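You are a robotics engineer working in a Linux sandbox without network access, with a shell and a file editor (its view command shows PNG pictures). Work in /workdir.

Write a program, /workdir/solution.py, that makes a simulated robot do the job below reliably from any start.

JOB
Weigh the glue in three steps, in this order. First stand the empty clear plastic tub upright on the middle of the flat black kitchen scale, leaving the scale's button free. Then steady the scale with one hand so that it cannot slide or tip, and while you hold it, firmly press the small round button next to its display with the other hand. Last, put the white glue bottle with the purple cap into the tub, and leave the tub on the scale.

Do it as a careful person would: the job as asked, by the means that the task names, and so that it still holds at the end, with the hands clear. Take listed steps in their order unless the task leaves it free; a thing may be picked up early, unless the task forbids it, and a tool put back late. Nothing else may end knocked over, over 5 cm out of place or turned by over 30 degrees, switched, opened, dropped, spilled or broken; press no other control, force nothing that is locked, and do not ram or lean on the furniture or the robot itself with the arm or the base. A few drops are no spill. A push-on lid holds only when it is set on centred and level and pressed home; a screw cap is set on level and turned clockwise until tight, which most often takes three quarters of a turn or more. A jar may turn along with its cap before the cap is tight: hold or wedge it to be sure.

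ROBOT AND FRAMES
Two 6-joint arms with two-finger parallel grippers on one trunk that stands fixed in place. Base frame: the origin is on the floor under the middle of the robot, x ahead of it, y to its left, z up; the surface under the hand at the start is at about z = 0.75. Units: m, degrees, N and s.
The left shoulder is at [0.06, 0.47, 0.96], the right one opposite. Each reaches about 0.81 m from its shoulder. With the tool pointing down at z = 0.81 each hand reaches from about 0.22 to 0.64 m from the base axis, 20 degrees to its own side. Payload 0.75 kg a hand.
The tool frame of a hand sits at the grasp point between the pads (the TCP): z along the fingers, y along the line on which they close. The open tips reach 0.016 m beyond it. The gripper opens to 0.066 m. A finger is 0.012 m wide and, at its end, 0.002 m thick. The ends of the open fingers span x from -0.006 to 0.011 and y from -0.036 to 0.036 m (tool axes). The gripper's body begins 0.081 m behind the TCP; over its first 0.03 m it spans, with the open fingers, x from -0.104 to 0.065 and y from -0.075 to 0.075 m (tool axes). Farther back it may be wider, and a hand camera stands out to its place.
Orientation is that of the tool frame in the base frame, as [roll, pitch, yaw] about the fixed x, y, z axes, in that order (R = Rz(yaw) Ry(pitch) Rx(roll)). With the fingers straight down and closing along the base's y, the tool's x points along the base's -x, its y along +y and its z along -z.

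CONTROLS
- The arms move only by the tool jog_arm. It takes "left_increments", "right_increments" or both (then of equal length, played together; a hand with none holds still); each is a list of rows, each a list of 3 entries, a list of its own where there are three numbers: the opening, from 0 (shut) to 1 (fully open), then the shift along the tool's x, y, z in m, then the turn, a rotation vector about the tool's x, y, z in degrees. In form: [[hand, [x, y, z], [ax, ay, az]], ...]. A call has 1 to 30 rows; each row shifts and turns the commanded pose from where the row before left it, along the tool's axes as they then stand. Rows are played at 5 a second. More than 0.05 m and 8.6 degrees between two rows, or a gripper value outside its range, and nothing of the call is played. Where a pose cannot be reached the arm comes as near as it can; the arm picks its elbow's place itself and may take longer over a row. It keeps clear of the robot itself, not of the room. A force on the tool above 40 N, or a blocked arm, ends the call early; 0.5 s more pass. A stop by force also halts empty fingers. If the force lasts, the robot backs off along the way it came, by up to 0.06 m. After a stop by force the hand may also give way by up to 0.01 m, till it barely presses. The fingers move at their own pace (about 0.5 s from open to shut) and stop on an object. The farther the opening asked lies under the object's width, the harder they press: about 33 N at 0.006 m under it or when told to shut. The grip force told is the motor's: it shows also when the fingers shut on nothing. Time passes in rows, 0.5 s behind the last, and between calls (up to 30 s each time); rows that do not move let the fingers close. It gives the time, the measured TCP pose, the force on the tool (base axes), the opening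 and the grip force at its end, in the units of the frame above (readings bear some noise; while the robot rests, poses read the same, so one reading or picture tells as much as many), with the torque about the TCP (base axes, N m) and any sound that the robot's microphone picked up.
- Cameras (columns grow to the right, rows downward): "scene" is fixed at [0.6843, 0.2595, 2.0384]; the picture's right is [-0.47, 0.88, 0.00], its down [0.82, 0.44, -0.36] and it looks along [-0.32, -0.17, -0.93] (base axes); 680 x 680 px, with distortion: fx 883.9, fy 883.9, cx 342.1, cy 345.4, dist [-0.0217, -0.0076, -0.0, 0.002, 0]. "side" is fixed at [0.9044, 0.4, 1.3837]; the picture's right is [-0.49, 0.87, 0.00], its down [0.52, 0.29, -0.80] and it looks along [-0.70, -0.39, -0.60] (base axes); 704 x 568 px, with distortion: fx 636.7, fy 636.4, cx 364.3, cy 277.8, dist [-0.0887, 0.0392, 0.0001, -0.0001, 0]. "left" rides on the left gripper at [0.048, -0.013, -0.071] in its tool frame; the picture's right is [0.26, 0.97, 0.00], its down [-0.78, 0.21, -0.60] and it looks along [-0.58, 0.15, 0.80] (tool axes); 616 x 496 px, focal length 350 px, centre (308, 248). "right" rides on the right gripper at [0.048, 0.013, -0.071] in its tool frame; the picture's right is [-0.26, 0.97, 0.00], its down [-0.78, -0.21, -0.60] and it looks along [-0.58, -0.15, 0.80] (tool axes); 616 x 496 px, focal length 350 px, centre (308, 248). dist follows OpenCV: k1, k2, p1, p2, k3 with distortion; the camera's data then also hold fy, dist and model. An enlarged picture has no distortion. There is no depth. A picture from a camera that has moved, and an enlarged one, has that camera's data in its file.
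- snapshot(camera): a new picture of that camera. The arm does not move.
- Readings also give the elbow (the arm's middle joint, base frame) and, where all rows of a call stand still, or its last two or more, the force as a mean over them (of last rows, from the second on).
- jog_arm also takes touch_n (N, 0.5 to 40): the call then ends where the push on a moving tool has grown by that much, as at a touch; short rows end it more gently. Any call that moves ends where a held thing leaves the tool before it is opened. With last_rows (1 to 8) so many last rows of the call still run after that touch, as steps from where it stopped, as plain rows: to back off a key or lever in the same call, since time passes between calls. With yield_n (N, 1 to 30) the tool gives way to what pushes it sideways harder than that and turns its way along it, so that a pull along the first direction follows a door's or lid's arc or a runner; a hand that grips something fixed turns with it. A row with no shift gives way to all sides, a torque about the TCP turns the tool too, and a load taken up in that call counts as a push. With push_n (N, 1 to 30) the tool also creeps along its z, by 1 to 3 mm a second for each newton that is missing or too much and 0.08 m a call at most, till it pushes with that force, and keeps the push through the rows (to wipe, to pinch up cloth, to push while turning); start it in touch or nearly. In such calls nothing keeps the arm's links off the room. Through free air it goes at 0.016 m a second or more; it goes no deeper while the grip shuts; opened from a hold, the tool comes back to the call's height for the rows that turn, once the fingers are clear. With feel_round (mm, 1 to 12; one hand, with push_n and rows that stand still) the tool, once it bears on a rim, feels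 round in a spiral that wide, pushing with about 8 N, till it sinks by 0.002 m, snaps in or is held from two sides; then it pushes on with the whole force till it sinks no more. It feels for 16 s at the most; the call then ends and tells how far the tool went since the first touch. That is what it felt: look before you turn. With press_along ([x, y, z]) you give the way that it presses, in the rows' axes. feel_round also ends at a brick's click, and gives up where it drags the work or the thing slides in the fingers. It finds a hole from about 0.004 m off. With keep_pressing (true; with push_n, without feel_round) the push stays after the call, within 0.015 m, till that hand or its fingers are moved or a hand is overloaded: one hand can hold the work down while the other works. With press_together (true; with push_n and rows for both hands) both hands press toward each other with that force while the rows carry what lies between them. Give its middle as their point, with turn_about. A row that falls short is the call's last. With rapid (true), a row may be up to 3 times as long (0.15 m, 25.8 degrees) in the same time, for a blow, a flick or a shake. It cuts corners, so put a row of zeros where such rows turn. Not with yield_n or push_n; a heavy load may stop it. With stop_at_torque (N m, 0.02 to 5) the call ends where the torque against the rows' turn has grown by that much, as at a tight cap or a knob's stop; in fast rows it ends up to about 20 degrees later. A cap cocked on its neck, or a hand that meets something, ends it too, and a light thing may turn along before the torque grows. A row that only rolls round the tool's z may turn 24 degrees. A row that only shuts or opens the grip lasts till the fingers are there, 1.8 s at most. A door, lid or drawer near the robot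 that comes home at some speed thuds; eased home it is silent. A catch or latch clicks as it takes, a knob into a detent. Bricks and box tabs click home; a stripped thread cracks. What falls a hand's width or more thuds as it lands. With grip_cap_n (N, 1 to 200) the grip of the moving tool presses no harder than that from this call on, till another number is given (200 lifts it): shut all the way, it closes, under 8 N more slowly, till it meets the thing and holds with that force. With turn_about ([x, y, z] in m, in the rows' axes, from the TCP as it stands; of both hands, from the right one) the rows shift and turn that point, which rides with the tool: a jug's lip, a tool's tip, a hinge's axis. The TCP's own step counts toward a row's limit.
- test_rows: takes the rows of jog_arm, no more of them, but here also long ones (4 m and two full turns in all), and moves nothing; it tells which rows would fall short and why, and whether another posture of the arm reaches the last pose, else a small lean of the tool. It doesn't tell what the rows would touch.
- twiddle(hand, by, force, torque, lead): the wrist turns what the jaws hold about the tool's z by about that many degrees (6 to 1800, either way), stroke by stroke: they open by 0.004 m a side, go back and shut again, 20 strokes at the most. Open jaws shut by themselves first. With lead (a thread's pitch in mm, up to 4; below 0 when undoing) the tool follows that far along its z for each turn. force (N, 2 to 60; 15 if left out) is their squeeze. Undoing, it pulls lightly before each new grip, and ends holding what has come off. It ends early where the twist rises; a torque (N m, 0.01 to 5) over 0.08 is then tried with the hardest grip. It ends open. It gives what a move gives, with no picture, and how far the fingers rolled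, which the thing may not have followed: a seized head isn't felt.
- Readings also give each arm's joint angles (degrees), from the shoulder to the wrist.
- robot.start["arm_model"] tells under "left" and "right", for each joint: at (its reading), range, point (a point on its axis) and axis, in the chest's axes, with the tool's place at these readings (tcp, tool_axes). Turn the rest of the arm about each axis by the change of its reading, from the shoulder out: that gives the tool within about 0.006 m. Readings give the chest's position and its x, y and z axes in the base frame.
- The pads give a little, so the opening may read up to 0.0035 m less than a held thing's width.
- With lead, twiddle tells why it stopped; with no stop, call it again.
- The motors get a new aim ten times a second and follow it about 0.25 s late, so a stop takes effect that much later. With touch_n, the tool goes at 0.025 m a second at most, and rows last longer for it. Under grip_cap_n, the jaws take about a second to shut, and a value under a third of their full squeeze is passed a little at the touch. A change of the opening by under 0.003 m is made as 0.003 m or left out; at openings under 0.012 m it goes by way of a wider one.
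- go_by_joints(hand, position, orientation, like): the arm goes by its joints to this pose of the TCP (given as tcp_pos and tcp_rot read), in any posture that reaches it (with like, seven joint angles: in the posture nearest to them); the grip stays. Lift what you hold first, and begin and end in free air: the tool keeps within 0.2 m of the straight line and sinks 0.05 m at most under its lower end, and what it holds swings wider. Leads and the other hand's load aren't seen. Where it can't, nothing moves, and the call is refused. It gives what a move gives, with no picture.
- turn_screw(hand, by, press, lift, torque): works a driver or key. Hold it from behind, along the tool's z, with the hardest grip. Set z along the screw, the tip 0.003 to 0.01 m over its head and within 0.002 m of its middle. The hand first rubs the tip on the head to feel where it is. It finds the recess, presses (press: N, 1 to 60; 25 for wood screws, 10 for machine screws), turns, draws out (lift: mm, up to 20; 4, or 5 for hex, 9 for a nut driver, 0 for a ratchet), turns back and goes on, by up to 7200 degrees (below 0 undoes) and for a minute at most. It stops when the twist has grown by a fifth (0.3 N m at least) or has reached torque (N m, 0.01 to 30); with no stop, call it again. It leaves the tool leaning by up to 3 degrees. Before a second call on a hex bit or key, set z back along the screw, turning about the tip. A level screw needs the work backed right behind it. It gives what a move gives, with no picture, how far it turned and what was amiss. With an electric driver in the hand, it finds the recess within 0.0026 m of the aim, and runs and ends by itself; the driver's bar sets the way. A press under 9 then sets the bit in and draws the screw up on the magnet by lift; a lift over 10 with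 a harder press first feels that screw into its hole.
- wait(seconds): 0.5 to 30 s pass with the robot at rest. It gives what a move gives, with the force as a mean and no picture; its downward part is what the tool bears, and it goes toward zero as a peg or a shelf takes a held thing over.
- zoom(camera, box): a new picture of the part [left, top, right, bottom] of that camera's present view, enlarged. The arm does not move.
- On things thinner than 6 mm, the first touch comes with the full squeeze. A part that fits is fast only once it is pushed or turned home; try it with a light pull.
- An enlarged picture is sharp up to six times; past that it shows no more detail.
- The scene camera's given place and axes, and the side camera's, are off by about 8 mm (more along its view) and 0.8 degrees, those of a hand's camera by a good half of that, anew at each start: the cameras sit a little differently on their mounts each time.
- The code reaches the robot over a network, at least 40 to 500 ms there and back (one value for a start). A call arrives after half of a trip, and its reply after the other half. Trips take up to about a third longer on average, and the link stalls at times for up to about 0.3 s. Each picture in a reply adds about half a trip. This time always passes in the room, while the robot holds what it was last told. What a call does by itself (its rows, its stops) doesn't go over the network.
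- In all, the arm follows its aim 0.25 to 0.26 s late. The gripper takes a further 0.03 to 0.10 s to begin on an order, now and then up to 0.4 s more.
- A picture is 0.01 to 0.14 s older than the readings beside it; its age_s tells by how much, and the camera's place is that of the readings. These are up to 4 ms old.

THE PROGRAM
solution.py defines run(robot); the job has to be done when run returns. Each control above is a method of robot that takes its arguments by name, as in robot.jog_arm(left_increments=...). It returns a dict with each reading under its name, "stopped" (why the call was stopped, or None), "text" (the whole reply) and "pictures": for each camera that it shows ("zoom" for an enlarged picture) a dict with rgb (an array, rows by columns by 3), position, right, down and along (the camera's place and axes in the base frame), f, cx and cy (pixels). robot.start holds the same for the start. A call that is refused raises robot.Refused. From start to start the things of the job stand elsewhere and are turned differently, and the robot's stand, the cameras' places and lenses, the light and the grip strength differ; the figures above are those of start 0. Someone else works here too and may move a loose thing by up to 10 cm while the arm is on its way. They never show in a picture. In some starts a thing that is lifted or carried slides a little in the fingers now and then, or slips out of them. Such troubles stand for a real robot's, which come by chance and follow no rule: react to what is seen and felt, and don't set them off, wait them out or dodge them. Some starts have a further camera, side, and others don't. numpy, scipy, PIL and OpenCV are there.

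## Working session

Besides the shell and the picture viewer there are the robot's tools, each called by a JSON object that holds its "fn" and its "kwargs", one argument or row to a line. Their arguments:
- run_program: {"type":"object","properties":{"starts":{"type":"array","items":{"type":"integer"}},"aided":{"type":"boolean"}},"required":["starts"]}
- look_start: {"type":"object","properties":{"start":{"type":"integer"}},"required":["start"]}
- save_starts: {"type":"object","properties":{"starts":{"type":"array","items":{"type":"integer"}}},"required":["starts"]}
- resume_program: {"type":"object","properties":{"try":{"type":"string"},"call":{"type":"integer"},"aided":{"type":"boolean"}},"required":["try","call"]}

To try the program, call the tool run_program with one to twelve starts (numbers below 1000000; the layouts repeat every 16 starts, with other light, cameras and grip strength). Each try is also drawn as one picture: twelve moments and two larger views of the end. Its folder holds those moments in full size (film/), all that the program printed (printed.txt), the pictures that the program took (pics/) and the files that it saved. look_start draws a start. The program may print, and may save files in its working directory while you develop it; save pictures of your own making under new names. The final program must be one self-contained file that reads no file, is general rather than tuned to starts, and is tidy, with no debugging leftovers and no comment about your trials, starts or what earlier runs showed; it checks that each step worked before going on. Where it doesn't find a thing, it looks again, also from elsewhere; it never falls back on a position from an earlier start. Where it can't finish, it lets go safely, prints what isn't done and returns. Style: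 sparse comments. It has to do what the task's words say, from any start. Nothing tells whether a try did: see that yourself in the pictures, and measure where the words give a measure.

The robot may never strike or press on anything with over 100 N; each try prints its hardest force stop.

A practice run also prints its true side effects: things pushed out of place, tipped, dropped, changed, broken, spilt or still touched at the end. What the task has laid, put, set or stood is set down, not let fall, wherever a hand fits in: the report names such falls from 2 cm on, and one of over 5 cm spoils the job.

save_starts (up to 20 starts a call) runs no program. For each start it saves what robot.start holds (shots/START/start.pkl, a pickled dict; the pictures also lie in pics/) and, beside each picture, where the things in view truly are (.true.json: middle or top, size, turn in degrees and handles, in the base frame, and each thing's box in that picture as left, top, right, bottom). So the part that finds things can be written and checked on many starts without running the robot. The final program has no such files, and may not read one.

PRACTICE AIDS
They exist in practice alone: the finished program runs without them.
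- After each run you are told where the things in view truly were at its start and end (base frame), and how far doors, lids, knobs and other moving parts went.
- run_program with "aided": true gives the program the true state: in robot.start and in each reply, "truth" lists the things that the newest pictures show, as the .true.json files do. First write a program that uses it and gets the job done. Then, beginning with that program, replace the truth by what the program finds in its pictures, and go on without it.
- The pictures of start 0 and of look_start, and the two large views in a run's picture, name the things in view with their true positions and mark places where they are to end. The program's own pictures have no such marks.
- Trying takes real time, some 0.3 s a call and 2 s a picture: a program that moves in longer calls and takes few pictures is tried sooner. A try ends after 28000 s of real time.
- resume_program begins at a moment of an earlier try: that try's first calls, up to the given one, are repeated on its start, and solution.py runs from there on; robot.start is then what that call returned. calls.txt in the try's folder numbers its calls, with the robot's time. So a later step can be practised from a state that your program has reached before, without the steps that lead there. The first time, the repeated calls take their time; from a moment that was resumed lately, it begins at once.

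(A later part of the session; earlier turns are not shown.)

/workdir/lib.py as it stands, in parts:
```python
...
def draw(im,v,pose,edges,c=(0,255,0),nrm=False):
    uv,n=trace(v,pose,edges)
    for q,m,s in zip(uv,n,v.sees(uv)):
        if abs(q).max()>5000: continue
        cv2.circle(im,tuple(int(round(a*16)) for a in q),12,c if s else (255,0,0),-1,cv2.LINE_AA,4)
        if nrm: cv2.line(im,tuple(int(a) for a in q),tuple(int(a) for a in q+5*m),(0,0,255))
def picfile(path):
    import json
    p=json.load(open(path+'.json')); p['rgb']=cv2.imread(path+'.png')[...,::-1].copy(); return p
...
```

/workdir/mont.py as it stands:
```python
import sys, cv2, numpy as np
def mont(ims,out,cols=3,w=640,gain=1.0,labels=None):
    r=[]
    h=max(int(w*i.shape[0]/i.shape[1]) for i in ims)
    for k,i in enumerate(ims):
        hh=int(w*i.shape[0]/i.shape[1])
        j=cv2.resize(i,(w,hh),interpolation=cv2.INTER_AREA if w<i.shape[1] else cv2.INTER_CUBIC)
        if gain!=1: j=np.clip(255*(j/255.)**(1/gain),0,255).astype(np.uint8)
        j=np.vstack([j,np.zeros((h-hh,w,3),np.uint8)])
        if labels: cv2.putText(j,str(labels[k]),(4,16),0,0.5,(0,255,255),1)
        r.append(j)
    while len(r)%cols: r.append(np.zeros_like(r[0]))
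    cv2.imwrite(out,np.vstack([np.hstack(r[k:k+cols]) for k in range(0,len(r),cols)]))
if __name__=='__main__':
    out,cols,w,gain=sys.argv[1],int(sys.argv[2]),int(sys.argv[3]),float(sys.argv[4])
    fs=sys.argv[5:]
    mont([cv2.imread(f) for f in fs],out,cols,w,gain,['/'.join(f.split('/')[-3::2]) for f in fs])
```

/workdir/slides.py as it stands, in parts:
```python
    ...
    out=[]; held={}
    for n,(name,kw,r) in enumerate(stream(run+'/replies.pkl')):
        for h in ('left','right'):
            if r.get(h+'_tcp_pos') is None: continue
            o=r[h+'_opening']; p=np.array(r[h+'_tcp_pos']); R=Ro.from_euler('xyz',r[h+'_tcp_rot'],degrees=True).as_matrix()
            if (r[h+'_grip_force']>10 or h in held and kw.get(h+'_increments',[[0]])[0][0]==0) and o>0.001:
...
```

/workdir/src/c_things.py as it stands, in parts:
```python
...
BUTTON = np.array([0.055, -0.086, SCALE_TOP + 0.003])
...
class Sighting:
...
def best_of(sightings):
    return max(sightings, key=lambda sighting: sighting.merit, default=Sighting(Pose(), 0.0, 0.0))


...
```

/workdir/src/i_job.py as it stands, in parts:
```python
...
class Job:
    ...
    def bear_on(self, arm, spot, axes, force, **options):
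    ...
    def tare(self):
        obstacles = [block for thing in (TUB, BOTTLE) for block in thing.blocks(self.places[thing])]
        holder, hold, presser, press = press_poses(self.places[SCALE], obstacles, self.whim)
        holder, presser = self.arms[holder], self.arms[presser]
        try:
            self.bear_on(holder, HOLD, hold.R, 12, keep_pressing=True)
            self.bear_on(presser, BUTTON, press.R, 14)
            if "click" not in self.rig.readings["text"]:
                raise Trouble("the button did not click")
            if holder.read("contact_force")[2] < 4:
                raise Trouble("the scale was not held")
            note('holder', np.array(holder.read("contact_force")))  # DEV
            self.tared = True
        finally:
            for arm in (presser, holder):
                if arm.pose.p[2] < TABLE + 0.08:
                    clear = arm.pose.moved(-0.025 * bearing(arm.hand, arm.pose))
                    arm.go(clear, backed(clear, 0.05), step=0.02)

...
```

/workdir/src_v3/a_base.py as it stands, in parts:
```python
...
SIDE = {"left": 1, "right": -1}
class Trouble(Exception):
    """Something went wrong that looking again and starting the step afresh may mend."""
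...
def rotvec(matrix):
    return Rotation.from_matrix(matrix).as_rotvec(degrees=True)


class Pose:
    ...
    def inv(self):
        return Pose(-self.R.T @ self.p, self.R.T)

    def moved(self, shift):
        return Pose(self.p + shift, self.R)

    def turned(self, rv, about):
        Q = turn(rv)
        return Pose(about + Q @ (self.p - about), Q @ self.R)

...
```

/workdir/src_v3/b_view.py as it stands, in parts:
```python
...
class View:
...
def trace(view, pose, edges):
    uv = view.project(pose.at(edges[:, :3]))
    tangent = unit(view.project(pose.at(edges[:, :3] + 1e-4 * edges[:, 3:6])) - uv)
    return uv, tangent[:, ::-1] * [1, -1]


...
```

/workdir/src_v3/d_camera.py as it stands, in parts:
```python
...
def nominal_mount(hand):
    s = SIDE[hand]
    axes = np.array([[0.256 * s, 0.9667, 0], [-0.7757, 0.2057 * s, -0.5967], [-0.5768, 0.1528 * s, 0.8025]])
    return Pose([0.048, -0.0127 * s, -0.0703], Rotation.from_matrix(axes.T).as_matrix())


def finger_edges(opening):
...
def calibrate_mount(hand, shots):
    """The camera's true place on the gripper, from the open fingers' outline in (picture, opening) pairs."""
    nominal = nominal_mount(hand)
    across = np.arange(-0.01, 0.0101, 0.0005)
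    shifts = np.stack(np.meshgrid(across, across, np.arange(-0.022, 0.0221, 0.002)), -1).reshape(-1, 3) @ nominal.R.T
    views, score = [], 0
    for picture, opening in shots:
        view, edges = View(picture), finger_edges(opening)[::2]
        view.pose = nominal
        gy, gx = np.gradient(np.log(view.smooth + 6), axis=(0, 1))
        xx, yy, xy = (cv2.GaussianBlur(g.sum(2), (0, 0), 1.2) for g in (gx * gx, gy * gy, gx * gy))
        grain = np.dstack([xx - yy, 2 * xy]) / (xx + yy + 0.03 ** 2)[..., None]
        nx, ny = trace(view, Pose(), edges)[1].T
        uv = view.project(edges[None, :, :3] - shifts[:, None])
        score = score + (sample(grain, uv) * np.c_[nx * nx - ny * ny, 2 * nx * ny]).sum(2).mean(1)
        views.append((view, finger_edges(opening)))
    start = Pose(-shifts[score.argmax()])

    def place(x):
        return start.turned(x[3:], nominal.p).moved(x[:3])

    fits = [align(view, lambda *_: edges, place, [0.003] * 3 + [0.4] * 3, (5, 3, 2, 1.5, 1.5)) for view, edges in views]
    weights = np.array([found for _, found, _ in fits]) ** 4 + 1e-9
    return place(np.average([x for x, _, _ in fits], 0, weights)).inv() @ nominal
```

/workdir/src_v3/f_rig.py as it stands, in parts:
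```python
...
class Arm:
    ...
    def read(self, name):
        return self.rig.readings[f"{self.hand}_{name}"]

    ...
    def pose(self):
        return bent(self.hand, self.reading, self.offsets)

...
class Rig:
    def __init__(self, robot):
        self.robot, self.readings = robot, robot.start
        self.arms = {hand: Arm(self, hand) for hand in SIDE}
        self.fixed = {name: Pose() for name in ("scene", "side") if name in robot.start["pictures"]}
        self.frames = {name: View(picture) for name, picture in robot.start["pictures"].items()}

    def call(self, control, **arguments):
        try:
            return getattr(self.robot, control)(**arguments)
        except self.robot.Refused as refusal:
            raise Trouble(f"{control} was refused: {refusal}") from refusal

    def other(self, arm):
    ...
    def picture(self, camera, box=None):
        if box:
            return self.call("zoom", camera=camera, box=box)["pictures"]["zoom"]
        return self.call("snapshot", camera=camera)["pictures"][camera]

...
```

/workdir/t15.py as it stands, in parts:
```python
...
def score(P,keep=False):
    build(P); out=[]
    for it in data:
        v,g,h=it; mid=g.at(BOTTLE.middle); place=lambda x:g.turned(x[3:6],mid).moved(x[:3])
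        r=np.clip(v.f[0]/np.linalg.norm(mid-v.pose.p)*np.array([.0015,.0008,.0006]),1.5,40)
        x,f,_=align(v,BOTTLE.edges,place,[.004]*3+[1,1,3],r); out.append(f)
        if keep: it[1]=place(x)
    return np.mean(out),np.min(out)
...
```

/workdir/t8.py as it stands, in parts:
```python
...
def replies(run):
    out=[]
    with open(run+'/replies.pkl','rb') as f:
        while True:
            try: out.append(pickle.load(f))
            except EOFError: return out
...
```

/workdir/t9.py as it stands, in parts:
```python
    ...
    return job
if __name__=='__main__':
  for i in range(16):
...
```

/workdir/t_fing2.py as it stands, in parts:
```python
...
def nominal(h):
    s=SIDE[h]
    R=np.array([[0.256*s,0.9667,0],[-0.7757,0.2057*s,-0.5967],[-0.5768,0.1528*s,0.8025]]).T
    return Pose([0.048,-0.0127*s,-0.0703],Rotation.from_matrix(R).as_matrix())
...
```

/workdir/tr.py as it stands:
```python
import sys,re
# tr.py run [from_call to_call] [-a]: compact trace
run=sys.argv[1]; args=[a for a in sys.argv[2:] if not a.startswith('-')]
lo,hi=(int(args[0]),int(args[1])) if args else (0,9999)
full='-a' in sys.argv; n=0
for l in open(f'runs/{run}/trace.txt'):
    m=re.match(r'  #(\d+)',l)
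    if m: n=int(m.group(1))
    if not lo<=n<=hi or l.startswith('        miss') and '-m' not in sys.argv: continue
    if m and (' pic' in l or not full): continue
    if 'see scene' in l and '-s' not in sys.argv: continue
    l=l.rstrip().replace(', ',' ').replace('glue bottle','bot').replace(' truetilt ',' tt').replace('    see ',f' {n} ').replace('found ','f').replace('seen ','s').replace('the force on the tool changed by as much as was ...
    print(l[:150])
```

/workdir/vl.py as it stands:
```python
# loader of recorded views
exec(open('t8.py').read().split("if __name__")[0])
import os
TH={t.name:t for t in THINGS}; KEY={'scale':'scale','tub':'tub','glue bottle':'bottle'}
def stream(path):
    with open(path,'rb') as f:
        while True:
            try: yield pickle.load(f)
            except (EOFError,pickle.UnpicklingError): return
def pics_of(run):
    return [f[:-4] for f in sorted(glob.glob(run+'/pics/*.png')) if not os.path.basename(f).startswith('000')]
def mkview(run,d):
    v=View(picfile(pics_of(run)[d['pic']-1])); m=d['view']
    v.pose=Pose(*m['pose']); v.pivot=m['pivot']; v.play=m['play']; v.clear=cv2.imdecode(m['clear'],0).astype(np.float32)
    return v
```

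```bash
cd /workdir; python tr.py 025_start38 69 80 -a -m | cut -c1-150; grep -h '^bear' runs/01[67]_*/trace.txt runs/02[45]_*/trace.txt | python -c "
import sys,numpy as np,re
L=[l for l in sys.stdin]
a=np.array([eval(l[l.index('['):]) for l in L])*1000
for h in ('left','right'):
    b=a[[h in l for l in L]]; print(h,len(b),np.sort(b[:,2]).round(1))
"; ls runs/025_start38 | grep fit_07; python mont.py m0.png 2 616 1 runs/025_start38/fit_073_right_ale.jpg runs/025_start38/fit_075_right_ale.jpg runs/025_start38/pics/000_right.png runs/025_start38/pics/002_right.png; ls runs/025_start38/pics | head -8
```

```text
  #69  r2 grip_cap_n=200 t 94.9 [.2988 -.6081 1.0741] F[-5.2 .8 -2.9] o0.0
        miss [-.0002 -.0004 .0001] lead [.2 -.2284 .3255]
  #70  r18 t 99.4 [.3195 -.0707 .8231] F[2.8 2.0 5.7] o0.0
        miss [.0009 -.0034 -.0112] lead [.2 .3667 -.35]
  #71  r1 t 100.2 [.3169 -.0698 .8214] F[11.2 13.7 -5.6] o0.0
        miss [-.0015 -.0025 -.0129] lead [.2 1.1 -.3442]
  #72  r1 t 101.0 [.3172 -.0672 .8327] F[7.3 10.2 -8.3] o0.0
        miss [-.0013 -.0001 -.0016] lead [.2 1.1 -.246]
 73 right scale [.399 .014 .757] yaw -88 lean .1 f0.93 s0.54 err [5 -2 -2] yaw 1 tt0
  #74  r3 t 102.4 [.3175 -.0539 .799] F[-7.6 -10.0 5.0] o0.0
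        miss [.0007 -.0026 .0011] lead [.2 -1.1 .35]
 75 right scale [.399 .014 .757] yaw -88 lean .2 f0.94 s0.52 err [5 -2 -2] yaw 1 tt0
  #76  r2 t 103.6 [.3162 -.0518 .7863] F[-7.0 -11.8 5.1] o0.0
        miss [-.0006 -.0004 -.0] lead [.1461 -1.1 .35]
  #77  r2 t 104.6 [.3174 -.0503 .7804] F[-7.8 -10.8 6.8] o0.0
      | heard: click
        miss [.0007 .001 .0012] lead [-.1927 -1.1 .1659]
  #78  r12 push_n=14 t 107.6 [.3185 -.049 .7791] F[-2.0 -2.4 19.4] o0.0
        miss [.0017 .0016 .0007] lead [-.2 -1.1 -.35]
bear right [.0021 .002 .0039]
  #79  r5 t 109.2 [.3226 -.0615 .838] F[10.9 14.4 -6.8] o0.0
        miss [-.0011 -.0011 -.0118] lead [-.2 1.1 .0057]
  #80  l5 t 110.8 [.3147 .0972 .8466] F[9.1 -13.4 -7.1] o0.0
        miss [-.0019 .0005 -.0084] lead [.2 1.1 -.3315]
TROUBLE the button did not click
left 36 [-1.  -0.2  0.   0.1  0.1  0.2  0.3  0.3  0.3  0.3  0.4  0.5  0.5  0.6
  0.7  0.7  0.8  0.9  0.9  0.9  0.9  1.   1.   1.1  1.1  1.2  1.3  1.4
  1.5  1.7  1.8  1.8  1.9  2.1  2.5  3.1]
right 36 [-3.6 -3.4 -3.2 -3.2 -3.1 -3.  -2.8 -2.6 -2.5 -2.3 -2.1 -2.1 -2.1 -2.1
 -2.1 -2.1 -2.  -2.  -1.9 -1.9 -1.8 -1.8 -1.8 -1.7 -1.6 -1.4 -1.4 -1.2
 -1.1 -1.  -0.8  3.5  3.9  4.1  4.3  4.4]
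fit_073_right_ale.jpg
fit_075_right_ale.jpg
000_left.json
000_left.png
000_right.json
000_right.png
000_scene.json
000_scene.png
000_side.json
000_side.png[ WARN:0@0.020] global loadsave.cpp:275 findDecoder imread_('runs/025_start38/pics/002_right.png'): can't open/read file: check file path/integrity
Traceback (most recent call last):
  File "/workdir/mont.py", line 17, in <module>
    mont([cv2.imread(f) for f in fs],out,cols,w,gain,['/'.join(f.split('/')[-3::2]) for f in fs])
    ~~~~^^^^^^^^^^^^^^^^^^^^^^^^^^^^^^^^^^^^^^^^^^^^^^^^^^^^^^^^^^^^^^^^^^^^^^^^^^^^^^^^^^^^^^^^^
  File "/workdir/mont.py", line 4, in mont
    h=max(int(w*i.shape[0]/i.shape[1]) for i in ims)
  File "/workdir/mont.py", line 4, in <genexpr>
    h=max(int(w*i.shape[0]/i.shape[1]) for i in ims)
                ^^^^^^^
AttributeError: 'NoneType' object has no attribute 'shape'
```

```bash
cd /workdir; ls runs/025_start38/pics | grep png | head -8; cat > t22.py <<'E'
exec(open('vl.py').read())
import sys
def cal(run,hand):
    R=list(stream(run+'/replies.pkl')); P=pics_of(run)
    snaps=[r for r in R if r[0] in('snapshot','zoom')]
    k=[i for i,r in enumerate(snaps) if r[1]['camera']==hand][0]
    op=[r[2] for r in R[:R.index(snaps[k])+1] if hand+'_opening' in r[2]][-1][hand+'_opening'] if 0 else None
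    last=None
    for r in R:
        if r is snaps[k]: break
        if hand+'_opening' in r[2] and r[0] not in('snapshot','zoom'): last=r[2][hand+'_opening']
    shots=[(picfile(run+'/pics/000_'+hand),R[0][2][hand+'_opening']),(picfile(P[k]),last)]
    return shots
if __name__=='__main__':
  run='runs/'+sys.argv[1]; hand=sys.argv[2]
  shots=cal(run,hand); n=nominal_mount(hand); ims=[]
  for sh in ([shots[0]],[shots[1]],shots):
    m=calibrate_mount(hand,sh); d=n.inv()@m
    print((d.p*1000).round(1),rotvec(d.R).round(2),'in tool',((m.p-n.p)*1000).round(1))
  for p,o in shots:
    v=View(p); v.pose=m; im=bgr(v,.6); draw(im,v,Pose(),finger_edges(o)); ims.append(im[200:])
  cv2.imwrite('m0.png',cv2.resize(np.vstack(ims),None,fx=1.6,fy=1.6))
E
python t22.py 025_start38 right
```

```text
000_left.png
000_right.png
000_scene.png
000_side.png
004_left.png
005_right.png
006_scene.png
007_zoom.png
[4.5 2.1 3.9] [-0.13  0.55  0.08] in tool [-5.   3.3  1.9]
[4.5 2.3 3.8] [-0.03  0.51  0.01] in tool [-5.1  3.3  1.6]
[4.5 2.2 3.9] [-0.09  0.53  0.05] in tool [-5.1  3.3  1.8]
```

View /workdir/m0.png

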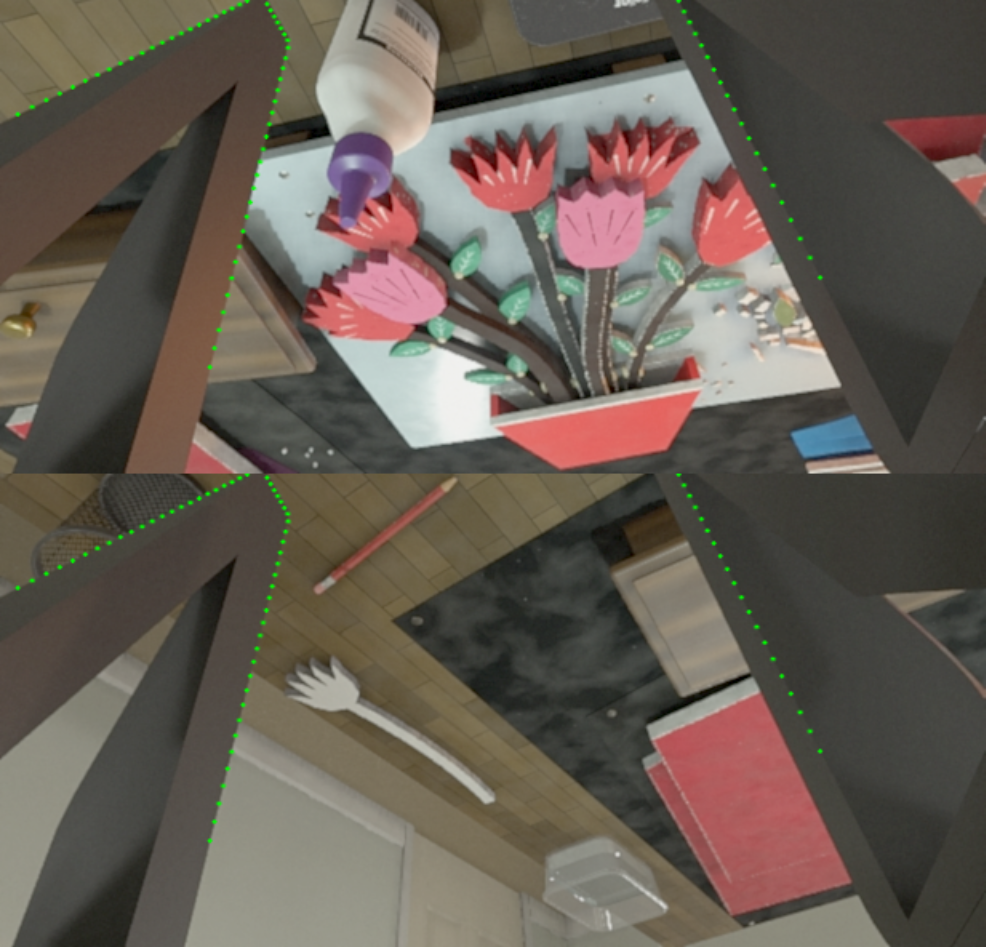

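```bash
cd /workdir; sed -i 's/ims.append(im\[200:\])/ims.append(im[60:420])/; s/fx=1.6,fy=1.6/fx=1.5,fy=1.5/' t22.py; python t22.py 025_start38 right >/dev/null; cat > t23.py <<'E'
exec(open('t22.py').read().split("if __name__")[0])
import re
_al=align; FITS=[]
def align(*a):
    r=_al(*a); FITS.append(r); return r
for run in sorted(glob.glob('runs/01[67]_*')+glob.glob('runs/02[45]_*')):
    T=open(run+'/trace.txt').read(); out=run[5:]
    for hand in SIDE:
        FITS.clear(); shots=cal(run,hand); n=nominal_mount(hand); m=calibrate_mount(hand,shots); d=n.inv()@m
        z=[eval(x)[2]*1000 for x in re.findall('bear '+hand+r' (\[.*\])',T)]
        out+=' | %s %s f%.2f %.2f z%.1f'%((d.p*1000).round().astype(int).tolist(),rotvec(d.R).round(1).tolist(),FITS[0][1],FITS[1][1],z[-1])
    print(out)
E
python t23.py
```

```text
016_start0 | [-2, 2, 2] [0.2, 0.2, -0.0] f0.88 0.98 z0.5 | [0, 0, -8] [0.1, -0.4, 0.3] f0.95 0.93 z-2.1
016_start1 | [1, 4, 6] [-0.1, 0.1, -0.1] f0.94 0.98 z0.3 | [4, 0, -8] [0.2, -0.4, 0.1] f0.90 0.98 z-3.4
016_start14 | [0, 2, -3] [0.2, 0.6, -0.3] f0.95 0.93 z1.4 | [4, 2, -8] [-0.4, -0.2, -0.0] f0.97 0.91 z-1.7
016_start15 | [-6, -2, 2] [0.2, -0.1, -0.4] f0.88 0.97 z0.1 | [0, 0, 3] [0.2, -0.3, 0.0] f0.83 0.90 z-3.2
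016_start3 | [6, -1, -3] [-0.0, -0.0, -0.3] f0.93 0.94 z1.3 | [3, 1, -4] [0.2, -0.4, 0.4] f0.93 0.94 z-2.3
016_start4 | [1, 1, -2] [-0.2, 0.1, 0.2] f0.79 0.96 z0.3 | [1, 4, 0] [-0.2, 0.1, 0.3] f0.89 0.97 z-2.1
016_start6 | [5, -1, -6] [-0.3, 0.1, 0.4] f0.96 0.97 z1.1 | [2, 3, 5] [-0.3, -0.2, 0.3] f0.92 0.90 z-1.8
016_start7 | [2, 2, -1] [0.1, -0.0, -0.2] f0.79 0.97 z0.9 | [-3, 1, -7] [0.0, -0.3, -0.2] f0.87 0.97 z-3.1
017_start11 | [2, 2, -4] [-0.1, 0.3, 0.1] f0.94 0.96 z0.1 | [0, -3, -3] [0.4, -0.6, 0.4] f0.92 0.86 z-2.0
017_start12 | [-2, 2, -3] [-0.2, 0.2, -0.3] f0.96 0.98 z2.5 | [-2, -1, -4] [0.0, -0.0, 0.2] f0.90 0.96 z-1.0
017_start13 | [-3, 0, -4] [-0.3, 0.3, -0.1] f0.95 0.97 z0.9 | [2, -5, 5] [0.2, -0.3, 0.0] f0.92 0.79 z-2.1
017_start2 | [-9, 1, 5] [0.3, 0.1, -0.1] f0.92 0.97 z1.9 | [-2, 2, 5] [-0.3, -0.1, 0.1] f0.89 0.96 z-2.0
017_start21 | [-1, 2, 2] [0.3, 0.3, -0.3] f0.96 0.93 z0.8 | [0, -2, 0] [-0.0, -0.2, 0.2] f0.96 0.90 z-2.1
017_start26 | [-4, -3, 7] [-0.4, -0.0, -0.2] f0.95 0.95 z1.0 | [-4, -3, 17] [-0.4, -0.0, 0.2] f0.90 0.84 z-1.8
017_start8 | [-1, 0, 2] [-0.5, -0.1, -0.4] f0.96 0.97 z1.5 | [0, -5, 2] [-0.2, -0.0, -0.2] f0.93 0.91 z-2.5
017_start9 | [0, 3, 8] [-0.3, 0.0, 0.1] f0.95 0.94 z3.1 | [1, 3, 1] [-0.3, -0.2, 0.1] f0.84 0.90 z-2.8
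024_start28 | [0, 1, -7] [0.1, 0.2, -0.0] f0.89 0.98 z1.8 | [-2, -2, -2] [-0.3, -0.4, 0.3] f0.96 0.92 z-1.4
024_start29 | [0, 0, -8] [0.2, 0.6, -0.4] f0.94 0.97 z1.8 | [0, 0, -8] [-0.4, 0.1, 0.3] f0.93 0.91 z-0.8
024_start30 | [1, -1, 1] [-0.3, 0.1, 0.2] f0.92 0.97 z0.9 | [-1, -3, 2] [0.2, -0.1, 0.9] f0.96 0.86 z-2.1
024_start31 | [-2, -1, -11] [-0.1, 0.0, -0.4] f0.78 0.96 z0.2 | [-3, 1, -9] [0.0, 0.0, -0.1] f0.68 0.94 z-1.1
024_start32 | [-2, -2, 4] [-0.4, 0.3, 0.1] f0.93 0.95 z0.7 | [2, 1, 3] [0.2, 0.0, -0.0] f0.82 0.91 z-3.0
024_start33 | [-2, -2, -3] [-0.4, 0.2, 0.0] f0.97 0.98 z0.3 | [1, -2, -4] [0.0, 0.1, 0.1] f0.96 0.94 z-2.6
024_start34 | [0, -2, -4] [0.1, 0.4, -0.1] f0.96 0.95 z-1.0 | [-2, 1, -10] [-0.2, 0.1, -0.0] f0.93 0.92 z-1.9
024_start35 | [-1, -2, 5] [-0.4, 0.3, -0.3] f0.96 0.95 z0.5 | [3, 0, 3] [0.1, 0.0, -0.4] f0.96 0.93 z-1.9
025_start35 | [-1, -2, 5] [-0.4, 0.3, -0.2] f0.96 0.92 z0.3 | [3, 0, 3] [0.1, 0.0, -0.4] f0.96 0.94 z-2.1
025_start36 | [-4, 0, -11] [0.5, 0.4, -0.2] f0.94 0.93 z1.0 | [6, 3, 1] [-0.3, -0.4, -0.2] f0.83 0.95 z-1.8
025_start37 | [1, 1, -7] [0.1, 0.4, 0.0] f0.95 0.96 z2.1 | [5, 2, -2] [0.1, 0.1, -0.1] f0.88 0.96 z-1.6
025_start38 | [-1, 1, 0] [0.3, 0.6, 0.1] f0.95 0.95 z1.2 | [5, 2, 4] [-0.1, 0.5, 0.0] f0.82 0.80 z4.3
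025_start39 | [-3, 4, 8] [-0.2, 0.4, -0.6] f0.81 0.91 z0.4 | [1, 1, 7] [-0.1, -0.2, -0.3] f0.70 0.93 z-3.2
025_start40 | [2, -2, -3] [0.0, 0.5, 0.0] f0.95 0.97 z0.7 | [0, 2, 2] [-0.1, 0.1, 0.1] f0.83 0.97 z-3.6
025_start41 | [0, 3, 0] [-0.3, 0.0, -0.3] f0.96 0.97 z1.7 | [2, 0, -4] [0.3, 0.1, 0.5] f0.91 0.93 z-1.2
025_start42 | [-1, 1, 8] [0.0, -0.4, 0.5] f0.89 0.95 z1.1 | [1, 5, 5] [-0.2, 0.3, 0.2] f0.85 0.95 z-1.4
```

View /workdir/m0.png

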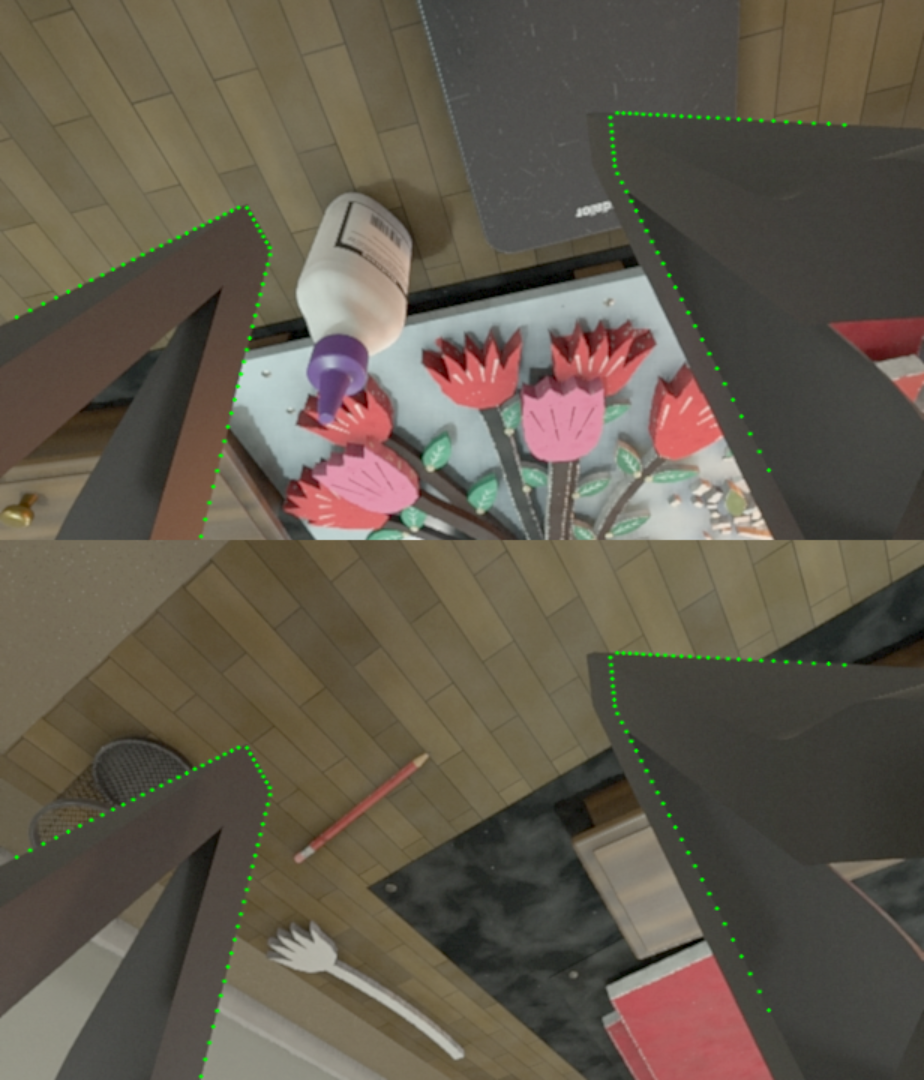

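```bash
cd /workdir; python - <<'E'
p='/workdir/src/d_camera.py'; s=open(p).read()
old=s[s.index("    start = Pose(-shifts[score.argmax()])"):]
new='''
    def refined(start):
        def place(x):
            return start.turned(x[3:], nominal.p).moved(x[:3])

        fits = [align(view, lambda *_: edges, place, [0.003] * 3 + [0.4] * 3, (5, 3, 2, 1.5, 1.5)) for view, edges in views]
        weights = np.array([found for _, found, _ in fits]) ** 4 + 1e-9
        return Sighting(place(np.average([x for x, _, _ in fits], 0, weights)), np.mean([found for _, found, _ in fits]), 1.0)

    sightings = []
    for _ in range(8):
        shift = shifts[score.argmax()]
        sightings.append(refined(Pose(-shift)))
        score[np.linalg.norm(shifts - shift, axis=1) < 0.003] = -np.inf
    note('mount', *[(round(s.found, 2), (nominal.R.T @ ((s.pose.inv() @ nominal).p - nominal.p) * 1000).round().astype(int).tolist()) for s in sightings])  # DEV
    return best_of(sightings).pose.inv() @ nominal


'''
open(p,'w').write(s.replace(old,new))
E
cat > t23.py <<'E'
exec(open('t22.py').read().split("if __name__")[0])
import re
OUT=[]
def note(*a): OUT.append(a[1:])
for run in sorted(glob.glob('runs/01[67]_*')+glob.glob('runs/02[45]_*')):
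    out=run[5:]
    for hand in SIDE:
        t=time.time(); shots=cal(run,hand); m=calibrate_mount(hand,shots); C=OUT[-1]; b=max(C,key=lambda c:c[0])
        rest=[c for c in C if np.linalg.norm(np.subtract(c[1],b[1]))>2.5]
        out+=' | %s #%d first %.2f rival %s'%(b,C.index(b),C[0][0],max(rest,key=lambda c:c[0]) if rest else None)
    print(out.replace('np.float64','').replace(', ',' '))
print(time.time()-t)
E
python t23.py
```

```text
016_start0 | ((0.93) [-2 2 2]) #0 first 0.93 rival ((0.81) [2 0 10]) | ((0.94) [0 0 -8]) #0 first 0.94 rival ((0.8) [-4 -2 0])
016_start1 | ((0.96) [1 4 6]) #0 first 0.96 rival ((0.81) [6 1 15]) | ((0.94) [4 0 -8]) #0 first 0.94 rival ((0.85) [0 -2 -2])
016_start14 | ((0.94) [0 2 -3]) #0 first 0.94 rival ((0.8) [4 0 5]) | ((0.94) [4 2 -8]) #0 first 0.94 rival ((0.82) [0 0 -1])
016_start15 | ((0.93) [-6 -2 2]) #0 first 0.93 rival ((0.79) [-2 -4 8]) | ((0.86) [0 0 3]) #0 first 0.86 rival ((0.73) [-5 -2 11])
016_start3 | ((0.94) [6 -1 -3]) #0 first 0.94 rival ((0.78) [5 -7 16]) | ((0.94) [3 1 -4]) #0 first 0.94 rival ((0.78) [-1 0 3])
016_start4 | ((0.87) [1 1 -2]) #0 first 0.87 rival ((0.73) [-1 -5 17]) | ((0.93) [1 4 0]) #0 first 0.93 rival ((0.78) [-3 2 8])
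016_start6 | ((0.96) [5 -1 -6]) #0 first 0.96 rival ((0.8) [3 -7 13]) | ((0.91) [2 3 5]) #0 first 0.91 rival ((0.73) [-2 1 13])
016_start7 | ((0.88) [2 2 -1]) #0 first 0.88 rival ((0.72) [5 0 7]) | ((0.92) [-3 1 -7]) #0 first 0.92 rival ((0.77) [-1 -5 12])
017_start11 | ((0.95) [2 2 -4]) #0 first 0.95 rival ((0.79) [0 -4 15]) | ((0.89) [0 -3 -3]) #0 first 0.89 rival ((0.76) [-5 -4 5])
017_start12 | ((0.97) [-2 2 -3]) #0 first 0.97 rival ((0.83) [2 0 4]) | ((0.93) [-2 -1 -4]) #0 first 0.93 rival ((0.68) [-4 0 -8])
017_start13 | ((0.96) [-3 0 -4]) #0 first 0.96 rival ((0.82) [1 -2 3]) | ((0.86) [2 -5 5]) #0 first 0.86 rival ((0.63) [-1 -6 12])
017_start2 | ((0.94) [-9 1 5]) #0 first 0.94 rival ((0.8) [-5 -1 11]) | ((0.93) [-2 2 5]) #0 first 0.93 rival ((0.75) [-6 0 14])
017_start21 | ((0.94) [-1 2 2]) #0 first 0.94 rival ((0.79) [3 0 10]) | ((0.93) [0 -2 0]) #0 first 0.93 rival ((0.78) [-4 -3 7])
017_start26 | ((0.95) [-4 -3 7]) #0 first 0.95 rival ((0.77) [0 -4 13]) | ((0.87) [-4 -3 17]) #0 first 0.87 rival ((0.46) [-3 -2 12])
017_start8 | ((0.97) [-1 0 2]) #0 first 0.97 rival ((0.79) [-3 -6 21]) | ((0.92) [0 -5 2]) #0 first 0.92 rival ((0.67) [1 -10 21])
017_start9 | ((0.94) [0 3 8]) #0 first 0.94 rival ((0.77) [4 1 16]) | ((0.87) [1 3 1]) #0 first 0.87 rival ((0.7) [-3 1 9])
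024_start28 | ((0.93) [0 1 -7]) #0 first 0.93 rival ((0.83) [4 0 1]) | ((0.94) [-2 -2 -2]) #0 first 0.94 rival ((0.77) [-6 -3 6])
024_start29 | ((0.96) [0 0 -8]) #0 first 0.96 rival ((0.84) [5 -2 0]) | ((0.92) [0 0 -8]) #0 first 0.92 rival ((0.69) [-3 -2 0])
024_start30 | ((0.95) [1 -1 1]) #0 first 0.95 rival ((0.77) [0 -7 20]) | ((0.91) [-1 -3 2]) #0 first 0.91 rival ((0.66) [-5 -5 10])
024_start31 | ((0.87) [-2 -1 -11]) #0 first 0.87 rival ((0.73) [2 -2 -4]) | ((0.81) [-3 1 -9]) #0 first 0.81 rival ((0.69) [-2 -5 10])
024_start32 | ((0.94) [-2 -2 4]) #0 first 0.94 rival ((0.71) [2 -4 11]) | ((0.86) [2 1 3]) #0 first 0.86 rival ((0.65) [0 -1 7])
024_start33 | ((0.97) [-2 -2 -3]) #0 first 0.97 rival ((0.84) [3 -4 4]) | ((0.95) [1 -2 -4]) #0 first 0.95 rival ((0.8) [-3 -4 4])
024_start34 | ((0.95) [0 -2 -4]) #0 first 0.95 rival ((0.83) [4 -3 4]) | ((0.93) [-2 1 -10]) #0 first 0.93 rival ((0.76) [-5 -1 -2])
024_start35 | ((0.96) [-1 -2 5]) #3 first 0.95 rival ((0.8) [4 -4 13]) | ((0.94) [3 0 3]) #0 first 0.94 rival ((0.72) [5 -6 22])
025_start35 | ((0.94) [-1 -2 5]) #0 first 0.94 rival ((0.79) [4 -4 13]) | ((0.95) [3 0 3]) #0 first 0.95 rival ((0.72) [5 -6 22])
025_start36 | ((0.94) [-4 0 -11]) #0 first 0.94 rival ((0.83) [0 -1 -4]) | ((0.89) [6 3 1]) #0 first 0.89 rival ((0.81) [3 1 7])
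025_start37 | ((0.95) [1 1 -7]) #0 first 0.95 rival ((0.84) [5 -1 1]) | ((0.92) [5 2 -2]) #0 first 0.92 rival ((0.79) [1 0 4])
025_start38 | ((0.95) [-1 1 0]) #0 first 0.95 rival ((0.83) [3 -1 7]) | ((0.94) [8 4 -2]) #1 first 0.81 rival ((0.81) [5 2 4])
025_start39 | ((0.86) [-3 4 8]) #0 first 0.86 rival ((0.71) [1 2 15]) | ((0.82) [1 1 7]) #0 first 0.82 rival ((0.62) [4 -5 21])
025_start40 | ((0.96) [2 -2 -3]) #0 first 0.96 rival ((0.83) [6 -4 5]) | ((0.9) [0 2 2]) #0 first 0.90 rival ((0.73) [-3 0 10])
025_start41 | ((0.96) [0 3 0]) #0 first 0.96 rival ((0.8) [4 1 8]) | ((0.92) [2 0 -4]) #0 first 0.92 rival ((0.7) [-1 -2 3])
025_start42 | ((0.92) [-1 1 8]) #0 first 0.92 rival ((0.72) [-7 -4 22]) | ((0.9) [1 5 5]) #0 first 0.90 rival ((0.69) [-2 3 13])
0.48720669746398926
```

```bash
cd /workdir; python - <<'E'
exec(open('vl.py').read())
import collections
c=collections.Counter()
for run in glob.glob('runs/01[67]_*')+glob.glob('runs/02*'):
    if not os.path.exists(run+'/replies.pkl'): continue
    for n,kw,r in stream(run+'/replies.pkl'):
        if 'heard' in r.get('text',''):
            c[(n,tuple(l for l in r['text'].split('\n') if 'heard' in l),str(r.get('heard')))]+=1; keys=list(r)
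print(c); print(keys)
E
```

```text
Counter({('jog_arm', ('heard: click',), 'click'): 46, ('jog_arm', ('heard: thud',), 'thud'): 5})
['stopped', 'text', 'clock', 'left_tcp_pos', 'left_tcp_rot', 'left_contact_force', 'left_mean force', 'left_still pressing with', 'left_torque', 'left_opening', 'left_grip_force', 'left_joint angles', 'left_elbow', 'right_tcp_pos', 'right_tcp_rot', 'right_contact_force', 'right_mean force', 'right_torque', 'right_opening', 'right_grip_force', 'right_joint angles', 'right_elbow', "right joints allow a turn about the tool's z of", 'chest position', 'chest axes', 'heard', 'truth', 'pictures']
```

```bash
cd /workdir; python - <<'E'
p='src/f_rig.py'; s=open(p).read()
s=s.replace('''        self.robot, self.readings = robot, robot.start
''','''        self.robot, self.readings, self.clicks = robot, robot.start, 0
''')
old='''            return getattr(self.robot, control)(**arguments)
        except self.robot.Refused as refusal:
            raise Trouble(f"{control} was refused: {refusal}") from refusal
'''
new='''            reply = getattr(self.robot, control)(**arguments)
        except self.robot.Refused as refusal:
            raise Trouble(f"{control} was refused: {refusal}") from refusal
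        self.clicks += "click" in str(reply.get("heard"))
        return reply
'''
assert old in s; open(p,'w').write(s.replace(old,new))
p='src/i_job.py'; s=open(p).read()
old='''            self.bear_on(presser, BUTTON, press.R, 14)
            if "click" not in self.rig.readings["text"]:
'''
new='''            clicks = self.rig.clicks
            self.bear_on(presser, BUTTON, press.R, 14)
            if self.rig.clicks == clicks:
'''
assert old in s; open(p,'w').write(s.replace(old,new))
E
./build.sh; cp -r src src_v4
```

```text
built
```

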